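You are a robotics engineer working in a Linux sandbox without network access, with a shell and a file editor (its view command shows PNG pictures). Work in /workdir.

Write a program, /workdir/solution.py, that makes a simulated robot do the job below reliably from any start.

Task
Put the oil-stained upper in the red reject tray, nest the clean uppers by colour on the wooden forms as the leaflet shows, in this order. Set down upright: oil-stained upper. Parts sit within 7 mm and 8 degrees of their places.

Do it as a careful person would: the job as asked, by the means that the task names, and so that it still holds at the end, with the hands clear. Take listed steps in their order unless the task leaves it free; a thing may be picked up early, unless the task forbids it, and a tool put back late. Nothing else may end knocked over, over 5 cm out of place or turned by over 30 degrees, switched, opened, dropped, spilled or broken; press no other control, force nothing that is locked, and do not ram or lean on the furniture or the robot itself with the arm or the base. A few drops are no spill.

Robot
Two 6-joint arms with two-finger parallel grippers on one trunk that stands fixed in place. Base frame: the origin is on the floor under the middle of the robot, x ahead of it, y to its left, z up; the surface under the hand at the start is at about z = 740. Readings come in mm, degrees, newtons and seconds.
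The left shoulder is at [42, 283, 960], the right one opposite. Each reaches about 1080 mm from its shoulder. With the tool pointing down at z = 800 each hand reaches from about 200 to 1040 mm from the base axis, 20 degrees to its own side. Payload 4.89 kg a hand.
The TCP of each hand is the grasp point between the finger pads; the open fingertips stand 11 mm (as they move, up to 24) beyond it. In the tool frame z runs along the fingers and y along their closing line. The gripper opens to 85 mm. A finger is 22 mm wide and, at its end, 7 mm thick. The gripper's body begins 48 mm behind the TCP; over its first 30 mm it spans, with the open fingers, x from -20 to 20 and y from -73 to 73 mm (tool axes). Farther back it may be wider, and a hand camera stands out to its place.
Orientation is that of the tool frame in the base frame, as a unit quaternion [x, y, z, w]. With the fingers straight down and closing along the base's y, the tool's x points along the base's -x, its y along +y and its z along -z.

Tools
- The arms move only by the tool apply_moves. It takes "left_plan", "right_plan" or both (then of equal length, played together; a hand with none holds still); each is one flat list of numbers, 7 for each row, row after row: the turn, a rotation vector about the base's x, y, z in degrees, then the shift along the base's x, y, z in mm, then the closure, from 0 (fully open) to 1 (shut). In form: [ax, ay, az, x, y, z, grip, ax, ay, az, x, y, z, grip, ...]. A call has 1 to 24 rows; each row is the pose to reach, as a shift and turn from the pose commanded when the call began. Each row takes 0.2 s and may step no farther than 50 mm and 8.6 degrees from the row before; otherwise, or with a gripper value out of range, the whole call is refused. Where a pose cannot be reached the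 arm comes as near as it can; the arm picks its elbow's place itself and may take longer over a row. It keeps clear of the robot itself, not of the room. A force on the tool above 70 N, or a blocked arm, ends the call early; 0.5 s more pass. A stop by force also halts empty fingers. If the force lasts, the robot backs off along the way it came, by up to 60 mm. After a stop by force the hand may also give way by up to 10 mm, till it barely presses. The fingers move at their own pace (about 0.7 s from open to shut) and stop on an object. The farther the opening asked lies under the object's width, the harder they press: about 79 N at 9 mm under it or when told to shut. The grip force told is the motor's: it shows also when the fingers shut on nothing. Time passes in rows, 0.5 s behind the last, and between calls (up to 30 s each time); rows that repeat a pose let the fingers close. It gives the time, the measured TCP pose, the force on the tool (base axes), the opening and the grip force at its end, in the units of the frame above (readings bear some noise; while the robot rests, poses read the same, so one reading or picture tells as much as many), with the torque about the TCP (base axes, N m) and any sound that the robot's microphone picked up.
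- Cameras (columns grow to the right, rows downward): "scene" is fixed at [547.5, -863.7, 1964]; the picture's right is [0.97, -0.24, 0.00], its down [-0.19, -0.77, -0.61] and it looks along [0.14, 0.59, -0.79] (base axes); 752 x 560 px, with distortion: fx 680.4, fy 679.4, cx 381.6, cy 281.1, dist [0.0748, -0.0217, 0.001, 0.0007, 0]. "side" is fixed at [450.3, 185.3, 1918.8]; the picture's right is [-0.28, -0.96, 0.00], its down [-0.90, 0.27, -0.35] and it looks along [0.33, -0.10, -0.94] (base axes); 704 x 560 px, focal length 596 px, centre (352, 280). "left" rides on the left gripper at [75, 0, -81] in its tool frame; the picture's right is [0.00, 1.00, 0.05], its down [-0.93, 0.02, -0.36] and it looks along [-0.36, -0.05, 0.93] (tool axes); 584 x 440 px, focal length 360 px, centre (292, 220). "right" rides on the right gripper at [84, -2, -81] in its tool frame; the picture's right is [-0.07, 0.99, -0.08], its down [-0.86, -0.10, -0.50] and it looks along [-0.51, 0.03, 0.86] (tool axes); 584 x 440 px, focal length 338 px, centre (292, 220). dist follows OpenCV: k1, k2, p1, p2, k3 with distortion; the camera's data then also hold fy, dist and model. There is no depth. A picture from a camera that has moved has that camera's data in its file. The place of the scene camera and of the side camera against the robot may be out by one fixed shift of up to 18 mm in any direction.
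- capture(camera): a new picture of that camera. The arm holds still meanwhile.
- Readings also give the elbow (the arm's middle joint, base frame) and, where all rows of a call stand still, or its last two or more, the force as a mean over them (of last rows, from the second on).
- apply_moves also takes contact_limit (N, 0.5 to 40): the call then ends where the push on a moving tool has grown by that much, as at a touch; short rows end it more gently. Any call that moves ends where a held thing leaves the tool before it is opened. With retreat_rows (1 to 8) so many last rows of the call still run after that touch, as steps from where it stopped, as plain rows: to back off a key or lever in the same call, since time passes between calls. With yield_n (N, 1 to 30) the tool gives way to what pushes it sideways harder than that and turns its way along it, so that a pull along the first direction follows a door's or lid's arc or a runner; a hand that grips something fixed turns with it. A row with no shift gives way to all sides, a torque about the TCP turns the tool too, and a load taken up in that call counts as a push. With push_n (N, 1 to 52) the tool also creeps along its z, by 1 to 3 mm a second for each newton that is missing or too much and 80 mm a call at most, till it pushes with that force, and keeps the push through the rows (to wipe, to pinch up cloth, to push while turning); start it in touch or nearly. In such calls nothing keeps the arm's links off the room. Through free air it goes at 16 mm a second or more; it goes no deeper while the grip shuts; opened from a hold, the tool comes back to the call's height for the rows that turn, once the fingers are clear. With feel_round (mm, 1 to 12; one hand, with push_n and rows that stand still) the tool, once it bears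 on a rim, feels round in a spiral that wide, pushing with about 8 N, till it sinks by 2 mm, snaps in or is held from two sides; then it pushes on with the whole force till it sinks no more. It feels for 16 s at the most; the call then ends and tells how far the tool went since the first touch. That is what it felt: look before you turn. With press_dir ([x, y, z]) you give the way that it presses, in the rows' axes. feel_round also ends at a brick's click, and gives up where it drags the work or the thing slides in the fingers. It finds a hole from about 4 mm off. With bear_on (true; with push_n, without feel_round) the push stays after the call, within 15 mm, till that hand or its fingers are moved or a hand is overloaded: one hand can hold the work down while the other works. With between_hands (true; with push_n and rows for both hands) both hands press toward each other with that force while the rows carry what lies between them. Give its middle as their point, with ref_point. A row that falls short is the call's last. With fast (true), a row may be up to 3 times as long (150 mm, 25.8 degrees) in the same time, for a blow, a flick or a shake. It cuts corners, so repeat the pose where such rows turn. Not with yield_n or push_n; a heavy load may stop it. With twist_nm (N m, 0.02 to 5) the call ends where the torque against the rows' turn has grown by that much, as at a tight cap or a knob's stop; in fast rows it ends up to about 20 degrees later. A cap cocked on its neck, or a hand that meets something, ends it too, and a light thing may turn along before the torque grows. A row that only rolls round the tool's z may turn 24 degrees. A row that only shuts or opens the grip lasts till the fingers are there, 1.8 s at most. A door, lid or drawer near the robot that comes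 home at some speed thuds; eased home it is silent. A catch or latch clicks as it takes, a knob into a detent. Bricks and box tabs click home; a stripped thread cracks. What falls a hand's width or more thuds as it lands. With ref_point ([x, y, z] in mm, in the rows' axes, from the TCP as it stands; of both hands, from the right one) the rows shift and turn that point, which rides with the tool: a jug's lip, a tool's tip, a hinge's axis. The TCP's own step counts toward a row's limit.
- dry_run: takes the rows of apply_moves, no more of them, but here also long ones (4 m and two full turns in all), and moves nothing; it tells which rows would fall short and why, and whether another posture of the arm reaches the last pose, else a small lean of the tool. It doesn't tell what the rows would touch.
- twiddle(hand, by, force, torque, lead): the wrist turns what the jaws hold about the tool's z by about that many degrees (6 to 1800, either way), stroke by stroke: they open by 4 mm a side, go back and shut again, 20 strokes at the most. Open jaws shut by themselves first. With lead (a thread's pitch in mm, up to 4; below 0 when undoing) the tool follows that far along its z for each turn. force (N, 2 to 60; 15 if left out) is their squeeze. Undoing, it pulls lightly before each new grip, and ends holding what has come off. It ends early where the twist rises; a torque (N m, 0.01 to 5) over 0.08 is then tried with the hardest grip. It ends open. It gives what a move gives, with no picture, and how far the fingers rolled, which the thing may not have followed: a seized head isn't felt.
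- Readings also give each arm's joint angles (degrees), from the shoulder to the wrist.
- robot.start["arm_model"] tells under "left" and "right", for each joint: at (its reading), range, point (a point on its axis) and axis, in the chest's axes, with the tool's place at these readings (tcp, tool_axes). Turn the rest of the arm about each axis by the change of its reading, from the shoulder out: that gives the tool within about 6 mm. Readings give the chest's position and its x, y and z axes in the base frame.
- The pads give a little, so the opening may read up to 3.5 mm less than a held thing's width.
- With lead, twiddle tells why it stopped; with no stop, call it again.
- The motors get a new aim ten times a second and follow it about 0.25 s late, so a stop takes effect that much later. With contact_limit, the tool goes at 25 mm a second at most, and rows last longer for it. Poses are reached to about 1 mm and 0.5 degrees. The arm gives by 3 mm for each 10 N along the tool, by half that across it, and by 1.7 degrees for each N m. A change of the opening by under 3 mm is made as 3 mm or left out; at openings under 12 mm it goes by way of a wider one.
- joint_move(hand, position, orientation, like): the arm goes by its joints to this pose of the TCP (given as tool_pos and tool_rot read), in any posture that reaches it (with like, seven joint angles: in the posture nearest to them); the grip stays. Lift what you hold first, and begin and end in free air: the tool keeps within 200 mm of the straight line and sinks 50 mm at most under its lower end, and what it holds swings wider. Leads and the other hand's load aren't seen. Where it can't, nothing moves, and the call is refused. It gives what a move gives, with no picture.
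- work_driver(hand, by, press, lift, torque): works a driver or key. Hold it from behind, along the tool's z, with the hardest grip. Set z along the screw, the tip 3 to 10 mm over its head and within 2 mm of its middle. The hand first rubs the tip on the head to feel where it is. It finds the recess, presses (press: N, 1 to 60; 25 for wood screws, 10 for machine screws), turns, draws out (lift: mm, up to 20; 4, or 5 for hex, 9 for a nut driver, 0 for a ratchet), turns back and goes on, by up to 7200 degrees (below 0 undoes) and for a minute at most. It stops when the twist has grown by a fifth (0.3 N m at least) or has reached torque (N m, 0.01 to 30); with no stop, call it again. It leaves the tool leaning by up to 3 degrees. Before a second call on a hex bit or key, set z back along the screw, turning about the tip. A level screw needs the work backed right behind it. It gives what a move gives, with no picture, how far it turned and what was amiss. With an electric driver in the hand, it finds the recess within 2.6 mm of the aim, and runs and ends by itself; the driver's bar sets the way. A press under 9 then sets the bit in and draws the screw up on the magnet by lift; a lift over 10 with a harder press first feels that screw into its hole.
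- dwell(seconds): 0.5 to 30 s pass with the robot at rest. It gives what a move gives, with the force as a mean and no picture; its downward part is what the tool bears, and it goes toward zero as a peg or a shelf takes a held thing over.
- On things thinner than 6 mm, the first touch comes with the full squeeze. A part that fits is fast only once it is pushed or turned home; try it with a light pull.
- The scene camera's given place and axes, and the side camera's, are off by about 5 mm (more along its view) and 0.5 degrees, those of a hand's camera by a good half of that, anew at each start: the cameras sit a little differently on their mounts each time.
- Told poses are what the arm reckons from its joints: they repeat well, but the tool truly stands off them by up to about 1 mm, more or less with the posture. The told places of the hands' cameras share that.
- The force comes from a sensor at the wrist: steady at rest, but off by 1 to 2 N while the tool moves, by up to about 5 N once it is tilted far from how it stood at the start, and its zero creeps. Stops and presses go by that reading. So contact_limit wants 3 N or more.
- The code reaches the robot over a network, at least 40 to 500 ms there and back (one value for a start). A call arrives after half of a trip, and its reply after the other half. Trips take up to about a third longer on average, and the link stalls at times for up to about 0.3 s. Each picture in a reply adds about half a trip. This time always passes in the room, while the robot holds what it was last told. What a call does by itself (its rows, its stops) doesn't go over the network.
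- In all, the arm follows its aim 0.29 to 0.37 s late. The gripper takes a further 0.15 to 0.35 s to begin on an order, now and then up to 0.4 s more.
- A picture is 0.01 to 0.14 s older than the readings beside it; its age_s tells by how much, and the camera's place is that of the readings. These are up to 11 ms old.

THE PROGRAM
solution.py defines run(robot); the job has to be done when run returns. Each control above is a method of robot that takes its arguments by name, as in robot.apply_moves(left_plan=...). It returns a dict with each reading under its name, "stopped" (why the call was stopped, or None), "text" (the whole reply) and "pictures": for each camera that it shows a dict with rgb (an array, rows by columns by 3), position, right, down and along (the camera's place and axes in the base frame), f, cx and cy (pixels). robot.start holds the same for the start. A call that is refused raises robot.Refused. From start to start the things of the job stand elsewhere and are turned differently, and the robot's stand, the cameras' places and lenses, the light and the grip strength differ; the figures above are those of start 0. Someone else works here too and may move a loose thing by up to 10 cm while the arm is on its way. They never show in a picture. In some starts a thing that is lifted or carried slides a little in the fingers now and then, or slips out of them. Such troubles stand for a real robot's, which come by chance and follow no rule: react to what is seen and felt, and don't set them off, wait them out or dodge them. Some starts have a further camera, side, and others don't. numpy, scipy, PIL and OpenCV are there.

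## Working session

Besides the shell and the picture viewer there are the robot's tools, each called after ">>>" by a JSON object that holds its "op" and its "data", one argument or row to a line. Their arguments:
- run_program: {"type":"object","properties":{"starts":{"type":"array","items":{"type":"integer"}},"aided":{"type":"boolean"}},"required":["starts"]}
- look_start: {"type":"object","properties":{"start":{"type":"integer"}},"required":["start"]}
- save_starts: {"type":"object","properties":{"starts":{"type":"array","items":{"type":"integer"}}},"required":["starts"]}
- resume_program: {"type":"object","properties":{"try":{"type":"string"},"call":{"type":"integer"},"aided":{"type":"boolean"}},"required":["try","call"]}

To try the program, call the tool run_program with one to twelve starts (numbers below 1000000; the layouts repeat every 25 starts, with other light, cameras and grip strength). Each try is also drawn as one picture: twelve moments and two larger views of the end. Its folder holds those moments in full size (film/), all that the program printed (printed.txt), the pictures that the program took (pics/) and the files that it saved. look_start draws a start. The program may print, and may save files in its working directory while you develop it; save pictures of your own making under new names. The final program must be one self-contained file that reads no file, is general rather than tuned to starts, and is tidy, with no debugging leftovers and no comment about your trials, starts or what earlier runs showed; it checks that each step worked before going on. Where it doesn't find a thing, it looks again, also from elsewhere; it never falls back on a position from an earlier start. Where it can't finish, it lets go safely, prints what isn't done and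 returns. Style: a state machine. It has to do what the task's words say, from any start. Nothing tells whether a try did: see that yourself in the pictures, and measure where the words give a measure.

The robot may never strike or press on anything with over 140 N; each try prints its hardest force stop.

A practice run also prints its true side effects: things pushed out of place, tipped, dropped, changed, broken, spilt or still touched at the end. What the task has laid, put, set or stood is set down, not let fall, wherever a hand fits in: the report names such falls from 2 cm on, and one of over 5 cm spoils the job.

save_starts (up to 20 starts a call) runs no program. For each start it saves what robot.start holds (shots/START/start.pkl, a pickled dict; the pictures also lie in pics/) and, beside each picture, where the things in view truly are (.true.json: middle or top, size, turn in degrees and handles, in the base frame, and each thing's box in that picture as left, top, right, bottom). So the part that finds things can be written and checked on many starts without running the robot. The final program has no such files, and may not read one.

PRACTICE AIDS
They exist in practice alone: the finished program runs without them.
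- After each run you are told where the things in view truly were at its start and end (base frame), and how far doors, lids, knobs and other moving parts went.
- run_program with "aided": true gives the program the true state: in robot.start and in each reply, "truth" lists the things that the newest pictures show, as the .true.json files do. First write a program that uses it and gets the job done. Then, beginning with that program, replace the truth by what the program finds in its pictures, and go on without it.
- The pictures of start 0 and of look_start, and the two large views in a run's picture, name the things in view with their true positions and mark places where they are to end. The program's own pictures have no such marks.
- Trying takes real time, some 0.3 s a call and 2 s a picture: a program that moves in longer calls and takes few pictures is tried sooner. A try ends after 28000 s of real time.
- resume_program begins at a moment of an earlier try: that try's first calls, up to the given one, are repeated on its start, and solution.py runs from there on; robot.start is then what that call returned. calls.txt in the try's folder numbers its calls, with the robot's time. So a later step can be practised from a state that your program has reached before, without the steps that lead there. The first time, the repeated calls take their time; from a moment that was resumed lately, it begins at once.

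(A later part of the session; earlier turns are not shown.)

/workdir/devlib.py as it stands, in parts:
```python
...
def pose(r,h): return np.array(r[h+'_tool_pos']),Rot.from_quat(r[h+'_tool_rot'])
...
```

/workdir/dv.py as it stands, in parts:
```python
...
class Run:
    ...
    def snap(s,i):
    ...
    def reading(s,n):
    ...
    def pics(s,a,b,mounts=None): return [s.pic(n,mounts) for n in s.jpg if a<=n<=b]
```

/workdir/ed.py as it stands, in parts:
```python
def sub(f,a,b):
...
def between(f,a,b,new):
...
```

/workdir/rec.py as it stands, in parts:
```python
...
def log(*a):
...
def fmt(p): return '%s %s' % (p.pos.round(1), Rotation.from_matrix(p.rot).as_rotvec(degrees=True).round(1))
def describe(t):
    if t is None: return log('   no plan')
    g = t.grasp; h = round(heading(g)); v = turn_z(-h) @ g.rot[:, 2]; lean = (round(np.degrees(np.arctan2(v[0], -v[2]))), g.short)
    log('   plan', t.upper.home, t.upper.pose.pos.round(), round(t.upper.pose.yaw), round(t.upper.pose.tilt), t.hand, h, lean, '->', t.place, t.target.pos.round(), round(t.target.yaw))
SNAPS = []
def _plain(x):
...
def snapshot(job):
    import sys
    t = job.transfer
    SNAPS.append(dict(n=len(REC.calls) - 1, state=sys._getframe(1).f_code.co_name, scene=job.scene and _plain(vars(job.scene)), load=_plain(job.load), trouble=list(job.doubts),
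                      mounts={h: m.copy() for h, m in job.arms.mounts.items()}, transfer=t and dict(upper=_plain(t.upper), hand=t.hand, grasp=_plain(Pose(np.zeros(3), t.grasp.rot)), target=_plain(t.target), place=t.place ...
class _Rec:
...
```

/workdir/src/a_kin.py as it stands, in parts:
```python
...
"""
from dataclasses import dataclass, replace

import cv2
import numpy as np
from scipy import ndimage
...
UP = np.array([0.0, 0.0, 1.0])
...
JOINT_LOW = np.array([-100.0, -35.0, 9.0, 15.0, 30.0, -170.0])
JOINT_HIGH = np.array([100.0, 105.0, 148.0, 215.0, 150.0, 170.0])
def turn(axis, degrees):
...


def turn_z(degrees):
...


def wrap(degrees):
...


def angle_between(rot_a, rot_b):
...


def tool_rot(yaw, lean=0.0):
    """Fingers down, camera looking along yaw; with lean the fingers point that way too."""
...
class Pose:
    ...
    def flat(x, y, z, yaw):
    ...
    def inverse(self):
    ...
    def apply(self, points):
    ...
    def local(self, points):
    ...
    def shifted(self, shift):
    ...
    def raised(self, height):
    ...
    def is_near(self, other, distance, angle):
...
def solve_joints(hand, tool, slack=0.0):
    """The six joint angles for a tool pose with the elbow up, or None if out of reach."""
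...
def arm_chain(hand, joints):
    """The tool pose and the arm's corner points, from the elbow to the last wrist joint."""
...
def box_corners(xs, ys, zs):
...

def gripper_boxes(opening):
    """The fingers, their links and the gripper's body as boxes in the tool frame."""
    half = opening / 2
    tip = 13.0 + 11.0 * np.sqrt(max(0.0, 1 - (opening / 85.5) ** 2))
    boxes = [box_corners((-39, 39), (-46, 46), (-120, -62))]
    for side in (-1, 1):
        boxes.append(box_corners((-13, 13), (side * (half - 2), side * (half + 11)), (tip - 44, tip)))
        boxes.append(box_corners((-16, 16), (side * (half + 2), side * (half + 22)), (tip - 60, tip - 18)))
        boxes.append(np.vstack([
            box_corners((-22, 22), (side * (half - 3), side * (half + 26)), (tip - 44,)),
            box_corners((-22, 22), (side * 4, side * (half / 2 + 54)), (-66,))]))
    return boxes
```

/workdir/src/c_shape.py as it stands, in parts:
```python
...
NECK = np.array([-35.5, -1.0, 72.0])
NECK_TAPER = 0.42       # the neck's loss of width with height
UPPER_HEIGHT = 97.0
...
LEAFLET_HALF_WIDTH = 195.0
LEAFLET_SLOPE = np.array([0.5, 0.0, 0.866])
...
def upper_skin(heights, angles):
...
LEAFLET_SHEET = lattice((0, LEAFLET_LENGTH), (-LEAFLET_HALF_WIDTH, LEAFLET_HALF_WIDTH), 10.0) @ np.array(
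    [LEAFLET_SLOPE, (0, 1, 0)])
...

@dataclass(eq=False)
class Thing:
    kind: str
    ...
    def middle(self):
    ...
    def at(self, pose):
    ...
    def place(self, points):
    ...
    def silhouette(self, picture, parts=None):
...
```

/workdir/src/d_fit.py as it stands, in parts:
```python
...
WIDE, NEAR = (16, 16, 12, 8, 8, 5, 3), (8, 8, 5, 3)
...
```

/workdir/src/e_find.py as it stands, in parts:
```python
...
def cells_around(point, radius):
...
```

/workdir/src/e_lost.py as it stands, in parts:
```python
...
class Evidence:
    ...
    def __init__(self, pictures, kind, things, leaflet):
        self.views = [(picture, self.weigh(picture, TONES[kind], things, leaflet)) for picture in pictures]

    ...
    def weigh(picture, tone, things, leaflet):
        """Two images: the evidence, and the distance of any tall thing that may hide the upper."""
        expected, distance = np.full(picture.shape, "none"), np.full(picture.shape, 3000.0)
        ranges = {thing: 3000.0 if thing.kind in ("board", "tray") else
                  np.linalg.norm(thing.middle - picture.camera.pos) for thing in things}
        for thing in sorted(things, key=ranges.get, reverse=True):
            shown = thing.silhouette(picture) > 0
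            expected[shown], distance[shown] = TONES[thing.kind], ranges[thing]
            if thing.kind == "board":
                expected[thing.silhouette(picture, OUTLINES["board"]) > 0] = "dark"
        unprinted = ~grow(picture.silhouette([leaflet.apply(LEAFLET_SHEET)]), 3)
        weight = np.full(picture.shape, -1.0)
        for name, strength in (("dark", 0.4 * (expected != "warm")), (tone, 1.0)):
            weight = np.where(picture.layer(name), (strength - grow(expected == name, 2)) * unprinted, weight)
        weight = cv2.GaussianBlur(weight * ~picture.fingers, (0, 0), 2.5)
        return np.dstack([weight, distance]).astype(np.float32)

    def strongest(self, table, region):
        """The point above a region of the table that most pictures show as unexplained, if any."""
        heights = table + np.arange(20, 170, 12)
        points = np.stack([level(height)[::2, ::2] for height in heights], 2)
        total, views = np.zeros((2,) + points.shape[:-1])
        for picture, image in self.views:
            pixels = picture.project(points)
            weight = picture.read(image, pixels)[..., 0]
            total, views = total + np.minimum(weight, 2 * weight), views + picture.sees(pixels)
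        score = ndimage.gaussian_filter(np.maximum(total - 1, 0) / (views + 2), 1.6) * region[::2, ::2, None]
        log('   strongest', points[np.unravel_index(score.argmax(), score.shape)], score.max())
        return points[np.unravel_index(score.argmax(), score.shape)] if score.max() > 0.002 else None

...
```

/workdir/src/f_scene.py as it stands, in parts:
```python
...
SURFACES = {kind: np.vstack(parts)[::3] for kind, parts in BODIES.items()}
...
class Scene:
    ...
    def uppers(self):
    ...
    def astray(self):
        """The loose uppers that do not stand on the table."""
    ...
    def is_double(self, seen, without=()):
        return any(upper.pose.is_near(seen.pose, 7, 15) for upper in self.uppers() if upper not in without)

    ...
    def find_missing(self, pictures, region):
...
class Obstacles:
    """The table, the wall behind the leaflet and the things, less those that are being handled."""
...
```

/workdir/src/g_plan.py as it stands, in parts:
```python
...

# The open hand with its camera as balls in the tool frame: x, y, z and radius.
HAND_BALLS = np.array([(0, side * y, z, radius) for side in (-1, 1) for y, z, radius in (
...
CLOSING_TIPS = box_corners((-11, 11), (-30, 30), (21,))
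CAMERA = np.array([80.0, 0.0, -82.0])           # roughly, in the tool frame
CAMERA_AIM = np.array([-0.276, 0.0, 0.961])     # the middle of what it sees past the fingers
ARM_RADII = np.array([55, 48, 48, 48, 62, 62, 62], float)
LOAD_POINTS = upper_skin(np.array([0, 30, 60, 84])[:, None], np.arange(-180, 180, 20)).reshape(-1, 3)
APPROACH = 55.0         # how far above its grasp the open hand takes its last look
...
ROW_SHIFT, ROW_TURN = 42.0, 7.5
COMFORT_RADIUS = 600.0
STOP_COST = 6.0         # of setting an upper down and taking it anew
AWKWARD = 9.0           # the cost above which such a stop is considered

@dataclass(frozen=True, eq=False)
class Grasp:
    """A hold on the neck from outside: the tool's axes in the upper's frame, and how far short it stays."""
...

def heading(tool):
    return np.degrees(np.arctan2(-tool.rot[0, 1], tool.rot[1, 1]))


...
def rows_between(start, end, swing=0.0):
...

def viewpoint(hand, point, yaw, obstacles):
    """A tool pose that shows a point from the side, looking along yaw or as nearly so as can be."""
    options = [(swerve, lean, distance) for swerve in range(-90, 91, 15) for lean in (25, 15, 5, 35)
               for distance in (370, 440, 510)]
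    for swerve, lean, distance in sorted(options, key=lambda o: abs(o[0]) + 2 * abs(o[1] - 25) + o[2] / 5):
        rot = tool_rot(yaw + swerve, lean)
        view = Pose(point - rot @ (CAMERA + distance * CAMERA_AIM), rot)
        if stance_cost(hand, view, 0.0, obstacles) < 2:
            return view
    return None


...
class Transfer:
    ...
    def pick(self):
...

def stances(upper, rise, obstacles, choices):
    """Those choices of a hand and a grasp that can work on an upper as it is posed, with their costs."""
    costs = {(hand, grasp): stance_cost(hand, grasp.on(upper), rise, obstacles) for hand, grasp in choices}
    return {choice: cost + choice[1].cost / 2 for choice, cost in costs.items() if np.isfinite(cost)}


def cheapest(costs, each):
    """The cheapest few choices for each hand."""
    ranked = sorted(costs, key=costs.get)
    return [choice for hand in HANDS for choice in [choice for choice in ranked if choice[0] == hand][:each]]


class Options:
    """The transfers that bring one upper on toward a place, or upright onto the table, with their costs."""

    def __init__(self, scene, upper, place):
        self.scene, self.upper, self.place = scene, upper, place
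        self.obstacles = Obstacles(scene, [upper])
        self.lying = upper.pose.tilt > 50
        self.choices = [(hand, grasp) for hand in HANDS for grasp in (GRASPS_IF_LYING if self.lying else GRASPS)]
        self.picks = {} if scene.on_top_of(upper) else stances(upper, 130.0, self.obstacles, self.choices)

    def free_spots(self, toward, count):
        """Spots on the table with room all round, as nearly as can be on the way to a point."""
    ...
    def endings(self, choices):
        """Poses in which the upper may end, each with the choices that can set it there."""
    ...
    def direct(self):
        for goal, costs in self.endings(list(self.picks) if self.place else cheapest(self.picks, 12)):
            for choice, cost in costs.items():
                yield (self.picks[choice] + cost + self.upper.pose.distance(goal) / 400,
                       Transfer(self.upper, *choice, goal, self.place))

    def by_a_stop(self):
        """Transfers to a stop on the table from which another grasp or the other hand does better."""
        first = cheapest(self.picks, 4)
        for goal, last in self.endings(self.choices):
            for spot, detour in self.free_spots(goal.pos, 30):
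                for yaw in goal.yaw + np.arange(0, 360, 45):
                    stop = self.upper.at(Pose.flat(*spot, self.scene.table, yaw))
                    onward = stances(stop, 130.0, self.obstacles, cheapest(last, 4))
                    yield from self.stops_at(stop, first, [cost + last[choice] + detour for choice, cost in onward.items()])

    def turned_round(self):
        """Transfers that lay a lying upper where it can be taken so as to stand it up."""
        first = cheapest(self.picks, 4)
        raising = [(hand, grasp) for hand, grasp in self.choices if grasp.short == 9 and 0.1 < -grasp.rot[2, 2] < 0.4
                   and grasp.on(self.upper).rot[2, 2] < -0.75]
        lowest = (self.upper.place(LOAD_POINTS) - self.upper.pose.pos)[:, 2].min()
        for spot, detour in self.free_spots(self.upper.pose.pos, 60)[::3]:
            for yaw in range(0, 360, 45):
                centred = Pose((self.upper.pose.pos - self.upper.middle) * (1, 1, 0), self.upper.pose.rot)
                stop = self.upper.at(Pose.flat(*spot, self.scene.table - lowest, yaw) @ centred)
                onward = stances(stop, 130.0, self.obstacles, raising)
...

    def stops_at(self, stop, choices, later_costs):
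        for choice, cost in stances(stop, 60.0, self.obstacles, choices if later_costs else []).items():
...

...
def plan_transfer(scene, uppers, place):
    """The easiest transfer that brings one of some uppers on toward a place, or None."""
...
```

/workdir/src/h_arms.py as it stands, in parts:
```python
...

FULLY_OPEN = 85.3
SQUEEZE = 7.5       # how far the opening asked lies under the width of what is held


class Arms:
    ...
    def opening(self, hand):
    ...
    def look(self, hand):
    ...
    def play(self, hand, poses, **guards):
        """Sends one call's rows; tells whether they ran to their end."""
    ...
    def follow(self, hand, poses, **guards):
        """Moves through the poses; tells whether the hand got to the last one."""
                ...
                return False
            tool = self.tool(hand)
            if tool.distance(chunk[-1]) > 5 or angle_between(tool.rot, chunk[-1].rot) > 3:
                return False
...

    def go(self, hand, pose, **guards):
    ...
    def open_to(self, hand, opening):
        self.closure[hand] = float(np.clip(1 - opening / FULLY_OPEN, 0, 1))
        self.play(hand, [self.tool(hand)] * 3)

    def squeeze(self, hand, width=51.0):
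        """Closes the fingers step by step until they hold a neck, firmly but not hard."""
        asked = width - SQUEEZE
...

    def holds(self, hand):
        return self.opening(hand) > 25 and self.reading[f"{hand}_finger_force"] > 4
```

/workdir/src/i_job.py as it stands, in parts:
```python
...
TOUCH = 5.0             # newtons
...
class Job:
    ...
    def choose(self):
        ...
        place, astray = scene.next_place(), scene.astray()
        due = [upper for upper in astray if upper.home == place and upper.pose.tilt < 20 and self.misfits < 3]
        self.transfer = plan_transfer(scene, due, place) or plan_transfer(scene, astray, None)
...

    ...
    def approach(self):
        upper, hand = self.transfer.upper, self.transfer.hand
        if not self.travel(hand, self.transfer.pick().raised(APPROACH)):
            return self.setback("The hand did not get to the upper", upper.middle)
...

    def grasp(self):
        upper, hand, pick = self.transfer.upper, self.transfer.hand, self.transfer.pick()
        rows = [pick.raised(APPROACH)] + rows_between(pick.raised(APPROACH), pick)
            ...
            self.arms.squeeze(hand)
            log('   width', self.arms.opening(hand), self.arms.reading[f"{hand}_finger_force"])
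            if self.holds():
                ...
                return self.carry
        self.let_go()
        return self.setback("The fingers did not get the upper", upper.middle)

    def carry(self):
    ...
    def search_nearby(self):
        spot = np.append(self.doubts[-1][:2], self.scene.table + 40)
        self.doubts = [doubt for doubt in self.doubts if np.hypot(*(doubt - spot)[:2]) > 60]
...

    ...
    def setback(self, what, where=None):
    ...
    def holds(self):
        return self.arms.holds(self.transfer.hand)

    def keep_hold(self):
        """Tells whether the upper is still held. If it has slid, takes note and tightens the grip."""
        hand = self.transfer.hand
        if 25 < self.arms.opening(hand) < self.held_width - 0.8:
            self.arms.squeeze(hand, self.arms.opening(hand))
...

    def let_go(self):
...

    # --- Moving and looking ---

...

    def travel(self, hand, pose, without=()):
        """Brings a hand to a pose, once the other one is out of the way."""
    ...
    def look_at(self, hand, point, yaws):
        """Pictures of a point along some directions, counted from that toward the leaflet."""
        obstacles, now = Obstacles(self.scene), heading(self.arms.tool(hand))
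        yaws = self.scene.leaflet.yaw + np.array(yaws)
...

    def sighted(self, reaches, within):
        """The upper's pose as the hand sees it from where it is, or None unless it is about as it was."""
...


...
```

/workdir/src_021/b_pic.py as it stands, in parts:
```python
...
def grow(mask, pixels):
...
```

```bash
cd /workdir && cat > w.py <<'E'
from ed import *
between('g_plan.py','# The open hand with its camera','CAMERA = np','''FULLY_OPEN = 85.3
CLOSING_TIPS = box_corners((-11, 11), (-30, 30), (21,))
''')
sub('h_arms.py','FULLY_OPEN = 85.3\n','')
between('g_plan.py','''@dataclass(frozen=True, eq=False)
class Grasp''','def heading(','''@lru_cache
def hand_balls(opening):
    """The hand with its camera as balls in the tool frame: x, y, z and radius."""
    half, tip = opening / 2, finger_tip(opening)
    finger = [(x, half + y, tip - back, 7) for x in (-5, 5) for y, back in ((5, 6), (6, 19))] + [
        (0, half + 11, tip - 35, 13), (0, half + 14, tip - 50, 19), (0, half / 2 + 30, -62, 23)]
    body = [(0, 0, -72, 30), (0, 0, -105, 45), (0, 0, -150, 42), (0, 0, -195, 45), (82, 0, -88, 31), (55, 0, -120, 22)]
    return np.vstack([finger, np.multiply(finger, (1, -1, 1, 1)), body])


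@dataclass(frozen=True, eq=False)
class Grasp:
    """A hold on an upper: the tool's pose from its neck, in its axes, and the opening on the way in."""
    tool: Pose
    opening: float
    cost: float
    pinch: bool = False

    def on(self, upper):
        return Pose(upper.neck, upper.pose.rot) @ Pose(upper.scale * self.tool.pos, self.tool.rot)

    def before(self, upper):
        """Where the hand comes from and goes back to."""
        tool = self.on(upper)
        return tool.shifted(APPROACH * (UP if upper.pose.tilt < UPRIGHT else -tool.rot[:, 2]))

    def clears_the_upper(self):
        balls = hand_balls(self.opening)
        return np.all(SKIN.query(self.tool.apply(balls[:, :3]) + NECK)[0] > balls[:, 3] - 2)


def neck_grasps(leans, opening):
    """Grasps from the toe, the heel and the sides, for pairs of a lean and how far short the fingers stay."""
    for (facing, penalty), skew, (lean, short) in product(
            ((180, 0.0), (0, 0.7), (90, 8.0), (-90, 8.0)), (0, -15, 15, -30, 30), leans):
        for lean in {lean, -lean}:
            rot = tool_rot(facing + skew, lean)
            cost = (lean / 30) ** 2 + (skew / 22) ** 2 + short / 2 + penalty + max(lean, 0) / 40
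            yield Grasp(Pose(-short * rot[:, 2], rot), opening, cost)


def rim_pinches():
    """Holds with one finger inside the open end, good for getting a lying upper out of a tight spot."""
    for angle, skew, side in product(range(-180, 180, 20), (0, -25, 25, -50, 50), (-1, 1)):
        rim, inward, onward = upper_skin([0, 16, 0], [angle, angle, angle + 2])
        normal = np.cross(onward - rim, inward - rim)
        normal, along = normal / np.linalg.norm(normal), np.cross(normal, onward - rim)
        along /= np.linalg.norm(along)
        rot = turn(normal, skew) @ np.column_stack([side * np.cross(normal, along), side * normal, along])
        yield Grasp(Pose(rim + 7 * along - NECK, rot), 26.0, 30 + (skew / 22) ** 2, pinch=True)


SKIN = cKDTree(SURFACES["black"])
GRASPS = list(neck_grasps([(0, 0), (15, 0), (30, 0), (45, 0), (55, 0), *product((50, 60), (8, 15))], FULLY_OPEN))
GRASPS_IF_LYING = list(filter(Grasp.clears_the_upper, [
    *neck_grasps(product((0, 25, 50, 60, 70, 80, 95, 110), (2, 8, 14)), 76.0), *rim_pinches()]))


def arm_gap(hand, tool, obstacles, opening=FULLY_OPEN):
    """The joints for a tool pose and the room around arm and hand there; None if out of reach."""
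    joints = solve_joints(hand, tool)
    if joints is None:
        return None, 0.0
    (elbow, *wrist), balls = arm_chain(hand, joints)[1], hand_balls(opening)
    centres = [tool.apply(balls[:, :3]), np.linspace(elbow, wrist[0], 5), wrist[1:]]
    return joints, obstacles.gap(np.vstack(centres), np.append(balls[:, 3], ARM_RADII))


def stance_cost(hand, tool, rise, obstacles, opening=FULLY_OPEN):
    """How awkward it is to work at a tool pose and rise from it; infinite if it cannot be done."""
    if tool.rot[2, 2] > 0.1 or tool.apply(CLOSING_TIPS)[:, 2].min() < obstacles.table + 3:
        return np.inf
    joints, gap = arm_gap(hand, tool, obstacles, opening)
    above = None if joints is None or gap < 4 else solve_joints(hand, tool.raised(rise))
    if above is None:
        return np.inf
    slack = np.minimum(np.minimum(joints, above) - JOINT_LOW, JOINT_HIGH - np.maximum(joints, above))
    return ((30 - gap) / 13) ** 2 + (np.maximum(0, 1 - slack / (10, 10, 22, 15, 15, 10)) ** 2).sum() * 4


''')
sub('g_plan.py','COMFORT_RADIUS = 600.0\n','UPRIGHT, LYING = 20.0, 50.0     # the tilts below and above which an upper counts as such\nCOMFORT_RADIUS = 600.0\n')
sub('a_kin.py','''from dataclasses import dataclass, replace
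''','''from dataclasses import dataclass, replace
from functools import lru_cache
from itertools import product
''')
sub('a_kin.py','''    half = opening / 2
    tip = 13.0 + 11.0 * np.sqrt(max(0.0, 1 - (opening / 85.5) ** 2))
''','''    half, tip = opening / 2, finger_tip(opening)
''')
sub('a_kin.py','def gripper_boxes','''def finger_tip(opening):
    return 13.0 + 11.0 * np.sqrt(max(0.0, 1 - (opening / 85.5) ** 2))


def gripper_boxes''')
between('g_plan.py','def viewpoint(','@dataclass\nclass Transfer','''def viewpoints(hand, point, yaws, obstacles):
    """Unlike tool poses that show a point from the side, looking along the yaws or as nearly so as can be."""
    options = sorted(product(range(-90, 91, 15), (25, 15, 5, 35, -10), (370, 440, 510)),
                     key=lambda option: abs(option[0]) + 2 * abs(option[1] - 25) + option[2] / 5)
    views = []
    for yaw in sorted(yaws, key=abs, reverse=True):
        for swerve, lean, distance in options:
            rot = tool_rot(yaw + swerve, lean)
            view = Pose(point - rot @ (CAMERA + distance * CAMERA_AIM), rot)
            if all(angle_between(rot, other.rot) > 28 for other in views) and stance_cost(hand, view, 0, obstacles) < 2:
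                views.append(view)
                break
    return sorted(views, key=heading)


''')
between('g_plan.py','def stances(','def cheapest','''def stances(upper, rise, obstacles, choices):
    """Those choices of a hand and a grasp that can work on an upper as it is posed, with their costs."""
    costs = {}
    for hand, grasp in choices:
        cost = stance_cost(hand, grasp.on(upper), rise, obstacles, grasp.opening)
        if np.isfinite(cost) and (upper.pose.tilt < UPRIGHT or arm_gap(hand, grasp.before(upper), obstacles)[1] > 4):
            costs[hand, grasp] = cost + grasp.cost / 2
    return costs


''')
sub('g_plan.py','upper.pose.tilt > 50','upper.pose.tilt > LYING')
sub('g_plan.py','''        for goal, costs in self.endings(list(self.picks) if self.place else cheapest(self.picks, 12)):''','''        picks = {choice: cost for choice, cost in self.picks.items() if choice[1].stands_it_up()}
        for goal, costs in self.endings(list(picks) if self.place else cheapest(picks, 12)):''')
sub('g_plan.py','''    def clears_the_upper''','''    def stands_it_up(self):
        return self.tool.rot[2, 2] < -0.1

    def clears_the_upper''')
between('g_plan.py','''        raising = [(hand''','    def stops_at','''        held, rested = laid_down(self.upper, self.upper.pose.rot), laid_down(self.upper, turn((1, 0, 0), 109))
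        raising = [(hand, grasp) for hand, grasp in self.choices if grasp.stands_it_up()
                   and abs(grasp.tool.rot[0, 1]) > 0.99 and grasp.on(rested).rot[2, 2] < -0.75]
        for (spot, detour), yaw in product(self.free_spots(self.upper.pose.pos, 90)[::3], range(0, 360, 45)):
            frame = Pose.flat(*spot, self.scene.table, yaw)
            onward = stances(rested.at(frame @ rested.pose), 130.0, self.obstacles, raising)
            yield from self.stops_at(held.at(frame @ held.pose), first,
                                     [cost + detour - len(onward) / 4 for cost in onward.values()])

''')
sub('g_plan.py','''class Options:''','''def laid_down(upper, rot):
    """An upper with such a tilt, laid on the floor at the origin with its neck toward +x."""
    rot = turn_z(-np.degrees(np.arctan2(rot[1, 2], rot[0, 2]))) @ rot
    turned = upper.at(Pose(np.zeros(3), rot))
    return upper.at(Pose(-np.append(turned.middle[:2], turned.place(LOAD_POINTS)[:, 2].min()), rot))


class Options:''')
sub('g_plan.py','''        first = cheapest(self.picks, 4)
        held''','''        first = cheapest(self.picks, 8)
        held''')
# arms
between('h_arms.py','''            tool = self.tool(hand)
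            if tool.distance''','    def go(','''            if not self.tool(hand).is_near(chunk[-1], 10, 4):
                return False
        return True

''')
between('h_arms.py','''    def holds(''',None,'''    def holds(self, hand):
        return self.opening(hand) > 25 and self.reading[f"{hand}_finger_force"] > 4


''')
# job
between('i_job.py','''        obstacles, now = Obstacles''','    def sighted','''        views = viewpoints(hand, point, self.scene.leaflet.yaw + np.array(yaws), Obstacles(self.scene))
        now = heading(self.arms.tool(hand))
        if views and abs(wrap(heading(views[0]) - now)) > abs(wrap(heading(views[-1]) - now)):
            views.reverse()
        return [self.arms.look(hand) for view in views if self.travel(hand, view)]

''')
sub('i_job.py','self.travel(hand, self.transfer.pick().raised(APPROACH))','self.travel(hand, self.transfer.grasp.before(upper))')
between('i_job.py','''        upper, hand, pick = self.transfer.upper''',"            log('   width'",'''        upper, hand, grasp = self.transfer.upper, self.transfer.hand, self.transfer.grasp
        self.arms.open_to(hand, grasp.opening)
        rows = [grasp.before(upper)] + rows_between(grasp.before(upper), grasp.on(upper))
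        if self.arms.follow(hand, rows, contact_limit=TOUCH) and (grasp.pinch or self.sighted(NEAR, (12, 10))):
            self.arms.squeeze(hand, 0.0 if grasp.pinch else NECK_WIDTH)
''')
sub('h_arms.py','def squeeze(self, hand, width=51.0):','def squeeze(self, hand, width):')
sub('h_arms.py','until they hold a neck, firmly but not hard.','on a thing of about this width, firmly but not hard.')
sub('h_arms.py','''        self.closure[hand] = float(np.clip(1 - opening / FULLY_OPEN, 0, 1))
        self.play(hand, [self.tool(hand)] * 3)
''','''        closure = float(np.clip(1 - opening / FULLY_OPEN, 0, 1))
        if closure != self.closure[hand]:
            self.closure[hand] = closure
            self.play(hand, [self.tool(hand)] * 3)
''')
sub('c_shape.py','NECK_TAPER = 0.42 ','NECK_WIDTH = 51.0\nNECK_TAPER = 0.42 ')
sub('i_job.py','''        return self.arms.holds(self.transfer.hand)''','''        """A pinched wall is too thin to be felt; there the look after setting down has to tell."""
        return self.transfer.grasp.pinch or self.arms.holds(self.transfer.hand)''')
between('i_job.py','''        hand = self.transfer.hand
        self.load = None''','    # --- Moving and','''        hand, grasp = self.transfer.hand, self.transfer.grasp
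        tool, self.load = self.arms.tool(hand), None
        self.arms.open_to(hand, grasp.opening)
        self.arms.go(hand, grasp.backed_off(tool))
        self.arms.open_to(hand, FULLY_OPEN)

''')
between('g_plan.py','''    def before(self''','    def stands_it','''    def backed_off(self, tool):
        """Where the hand comes from and goes back to."""
        return tool.shifted(APPROACH * (UP if (tool @ self.tool.inverse()).tilt < UPRIGHT else -tool.rot[:, 2]))

    def before(self, upper):
        return self.backed_off(self.on(upper))

''')
sub('i_job.py','upper.pose.tilt < 20','upper.pose.tilt < UPRIGHT')
sub('i_job.py','''        self.let_go()
        return self.setback("The fingers did not''','''        self.let_go()
        self.scene.loose.remove(upper)
        return self.setback("The fingers did not''')
sub('i_job.py','self.scene.table + 40)','self.scene.table + 55)')
# evidence
sub('e_lost.py','np.linalg.norm(thing.middle - picture.camera.pos) for thing in things}','np.linalg.norm(thing.middle - picture.camera.pos) + 30 * (thing.kind == "form") for thing in things}')
sub('e_lost.py','unprinted = ~grow(picture.silhouette([leaflet.apply(LEAFLET_SHEET)]), 3)','trust = 1 - 0.4 * picture.silhouette([leaflet.apply(LEAFLET_SHEET)])')
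sub('e_lost.py','* unprinted','* trust')
sub('e_lost.py','''        self.views = [''','''        self.leaflet = leaflet
        self.views = [''')
sub('e_lost.py','''        score = ndimage''','''        total *= self.leaflet.local(points) @ np.cross(LEAFLET_SLOPE, (0, 1, 0)) > 20 - np.maximum(
            np.abs(self.leaflet.local(points)[..., 1]) - LEAFLET_HALF_WIDTH, 0) * 20
        score = ndimage''')
sub('f_scene.py','''        return any(upper.pose.is_near(seen.pose, 7, 15) for upper in self.uppers() if upper not in without)''','''        """Whether an upper would take up the room of a known one, rather than sit on it or under it."""
        for upper in self.uppers():
            x, y, z = (seen.neck - upper.neck) @ upper.pose.rot
            if upper not in without and np.hypot(x, y) < 30 and (-6 if upper in self.astray() else -60) < z < 6:
                return True
        return False''')
sub('rec.py'.replace('rec.py','../rec.py'),'g = t.grasp;','g = t.grasp.tool;')
sub('../rec.py','g.short)','round(np.linalg.norm(g.pos)), "pinch" * t.grasp.pinch)')
sub('../rec.py','_plain(Pose(np.zeros(3), t.grasp.rot))','_plain(t.grasp.tool)')
sub('../rec.py','round(t.target.yaw))','round(t.target.yaw), round(t.target.tilt))')
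E
python w.py && cat > w.py <<'E'
from dv import *
import dv,time
dv.VERB=True
print(len(GRASPS),len(GRASPS_IF_LYING),sum(g.pinch for g in GRASPS_IF_LYING),sum(g.clears_the_upper() for g in GRASPS))
for s,i in ((305,44),(307,38),(309,70),(306,4),(304,14),(309,58)):
    S=Run(s).snap(i)['scene']
    for u in S.astray():
        t=time.time();T=plan_transfer(S,[u],None);print(s,T and (T.hand,T.grasp.pinch,T.pick().rot[:,2],fmt(T.target)),round(time.time()-t,1))
R=Run(306);x=R.snap(49);S=x['scene'];P=R.pics(x['n']+1,400);S.find_missing(P,cells_around(np.array([976,113]),240))
R=Run(308);i=[i for i,x in enumerate(R.snaps) if x['n']==171][0];S=R.snap(i)['scene'];P=R.pics(172,R.snaps[i+1]['n']);S.find_missing(P,cells_around(np.array([775,84]),240));print(S.astray())
E
python w.py | grep -v -E "cand|True$|^   b"
```

```text
340 1018 180 340
      costs [ inf 47.2]
305 ('left', True, array([ 0.72, -0.2 , -0.66]), '[ 700.  -132.   814.7] [ 58.  -99.3 -39.6]') 2.0
      costs [ inf 50.3]
307 ('right', True, array([-0.51, -0.52, -0.69]), '[ 462.  -565.1  796.6] [ -18.6 -133.1 -104.5]') 1.1
      costs [30.2]
307 ('right', False, array([ 0.6 , -0.19, -0.78]), '[ 462.  -564.   746.7] [  -0.   -0. -135.]') 0.1
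      costs [ inf 45.7]
309 ('left', True, array([ 0.41, -0.52, -0.75]), '[588.3  77.7 785. ] [  64.2 -126.5  -78.3]') 2.1
      costs [26.7]
306 ('left', False, array([ 0.23,  0.59, -0.78]), '[558.  252.  742.6] [ -0.  -0. -90.]') 0.2
      costs [23.9]
304 ('left', False, array([ 0.47,  0.38, -0.8 ]), '[510. 252. 734.] [ 0.  0. 45.]') 0.2
      costs [ inf 45.6]
309 ('left', True, array([ 0.42, -0.51, -0.75]), '[588.1  77.9 786.2] [  63.4 -127.3  -77.2]') 2.2
      strongest [942.   108.   870.63] 0.2541106787122311
      likely [3028. 2840. 2773. 2724.]
      fallen brown Match(share=0.33884297520661155, points=242) 2707 [966.  88. 833.] -27 132 False
      fallen brown Match(share=0.424, points=250) 2528 [960.  84. 838.] -46 132 False
      fallen brown Match(share=0.8613861386138614, points=303) 2751 [976. 112. 858.] 25 43 False
      fallen brown Match(share=0.19346049046321526, points=367) 1953 [938.  78. 839.] -154 145 False
      fallen brown Match(share=0.28313253012048195, points=166) -3063 [923. -24. 848.] 23 5 False
      fallen brown Match(share=0.24067796610169492, points=295) 418 [928. 102. 851.] 6 4 False
      fallen brown Match(share=0.2572463768115942, points=276) 260 [927. 102. 848.] 5 4 False
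      fallen brown Match(share=0.28308823529411764, points=272) -190 [926. 105. 840.] 4 8 False
      strongest [570.   168.   751.01] 0.28353746540934266
      likely [3653. 3648. 3527. 3460.]
      fallen black Match(share=0.2773722627737226, points=274) 3505 [557. 185. 785.] 70 77 False
      fallen black Match(share=0.2366412213740458, points=262) 3645 [545. 180. 770.] 72 90 False
      fallen black Match(share=0.71280276816609, points=289) 3411 [589. 158. 757.] 35 110 False
      fallen black Match(share=0.204, points=250) 2925 [561. 146. 796.] -121 24 False
[Thing(kind='black', pose=Pose(pos=array([562.97, 194.91, 773.47]), rot=array([[ 0.81,  0.22,  0.54],
       [ 0.58, -0.26, -0.77],
       [-0.03,  0.94, -0.34]])), scale=np.float64(0.9900379798541477))]
```

```bash
cd /workdir && ls && wc -l src/*.py && cat build.py && cat xdrop.py
```

```text
build.py
devlib.py
dv.py
e1.py
e2.py
e3.py
e4.py
e5.py
e6.py
ed.py
ev.py
fitbl.py
fitcl.py
fitrej.py
fitshape.py
fitshape2.py
kin.py
lg.sh
mkrej.py
mock.py
mont.py
pics
rec.py
runs
sc
shape.pkl
shots
sl.py
solution.py
src
src_021
start0
t1.py
t10.py
t2.py
t3.py
t4.py
t5.py
t6.py
t7.py
t8.py
t9.py
tr.py
v1.py
w.py
x0.py
x1.py
x2.py
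x3.py
xdrop.py
  174 src/a_kin.py
   91 src/b_pic.py
  141 src/c_shape.py
  163 src/d_fit.py
  181 src/e_find.py
   98 src/e_lost.py
  255 src/f_scene.py
  324 src/g_plan.py
   77 src/h_arms.py
  317 src/i_job.py
 1821 total
import sys,glob,re
s=''.join(open(f).read() for f in sorted(glob.glob('/workdir/src/*.py')))
if sys.argv[1]=='final':
    s=''.join(l for l in s.splitlines(True) if not re.match(r'\s*(log\(|if DEBUG)',l))
else:
    s+=''.join('\n\n'+open(f).read() for f in sys.argv[2:])+open('/workdir/rec.py').read()
compile(s,'solution.py','exec');open('/workdir/solution.py','w').write(s);print(len(s.splitlines()),'lines')
# practice only: opens the fingers at random places to exercise the recovery
_carry = Job.carry
_X = dict(rng=None, n=0)
def carry(self):
    if _X['rng'] is None: _X['rng'] = np.random.default_rng(int(abs(self.scene.table) * 1e6) % 100000)
    rng, t, scene = _X['rng'], self.transfer, self.scene
    if t.place and self.setbacks == 0 and rng.random() < 0.75:
        hand = t.hand
        self.arms.go(hand, self.arms.tool(hand).raised(HOVER))
        victims = [v for v in scene.things([t.upper]) if v.kind != 'board' and SIDE[hand] * v.pose.pos[1] > -120 and (v.kind != 'tray' or t.place == 'tray') and scene.edge_distance[cell_of(v.pose.pos)] > 120]
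        for _ in range(25 * self.holds()):
            v = victims[rng.integers(len(victims))]
            c = v.pose.pos[:2] + rng.normal(0, 40, 2)
            for z in (60, 90, 125, 150, 175, 200):
                pose = Pose.flat(*c, scene.table + z, t.upper.pose.yaw + rng.random() * wrap(t.target.yaw - t.upper.pose.yaw)) @ self.load.pose.inverse()
                ob = Obstacles(scene, [t.upper])
                if ob.gap((pose @ self.load.pose).apply(np.vstack([LOAD_POINTS * k for k in (.3, .6, 1)]) * self.load.scale), 0.0) > 15: break
            if solve_joints(hand, pose) is not None and find_way(hand, self.arms.tool(hand), pose, ob, self.load):
                if self.travel(hand, pose, [t.upper]):
                    log('  INJECT over', v.kind, z)
                    self.arms.open_to(hand, FULLY_OPEN)
                return self.lost()
    return _carry(self)
Job.carry = carry
```

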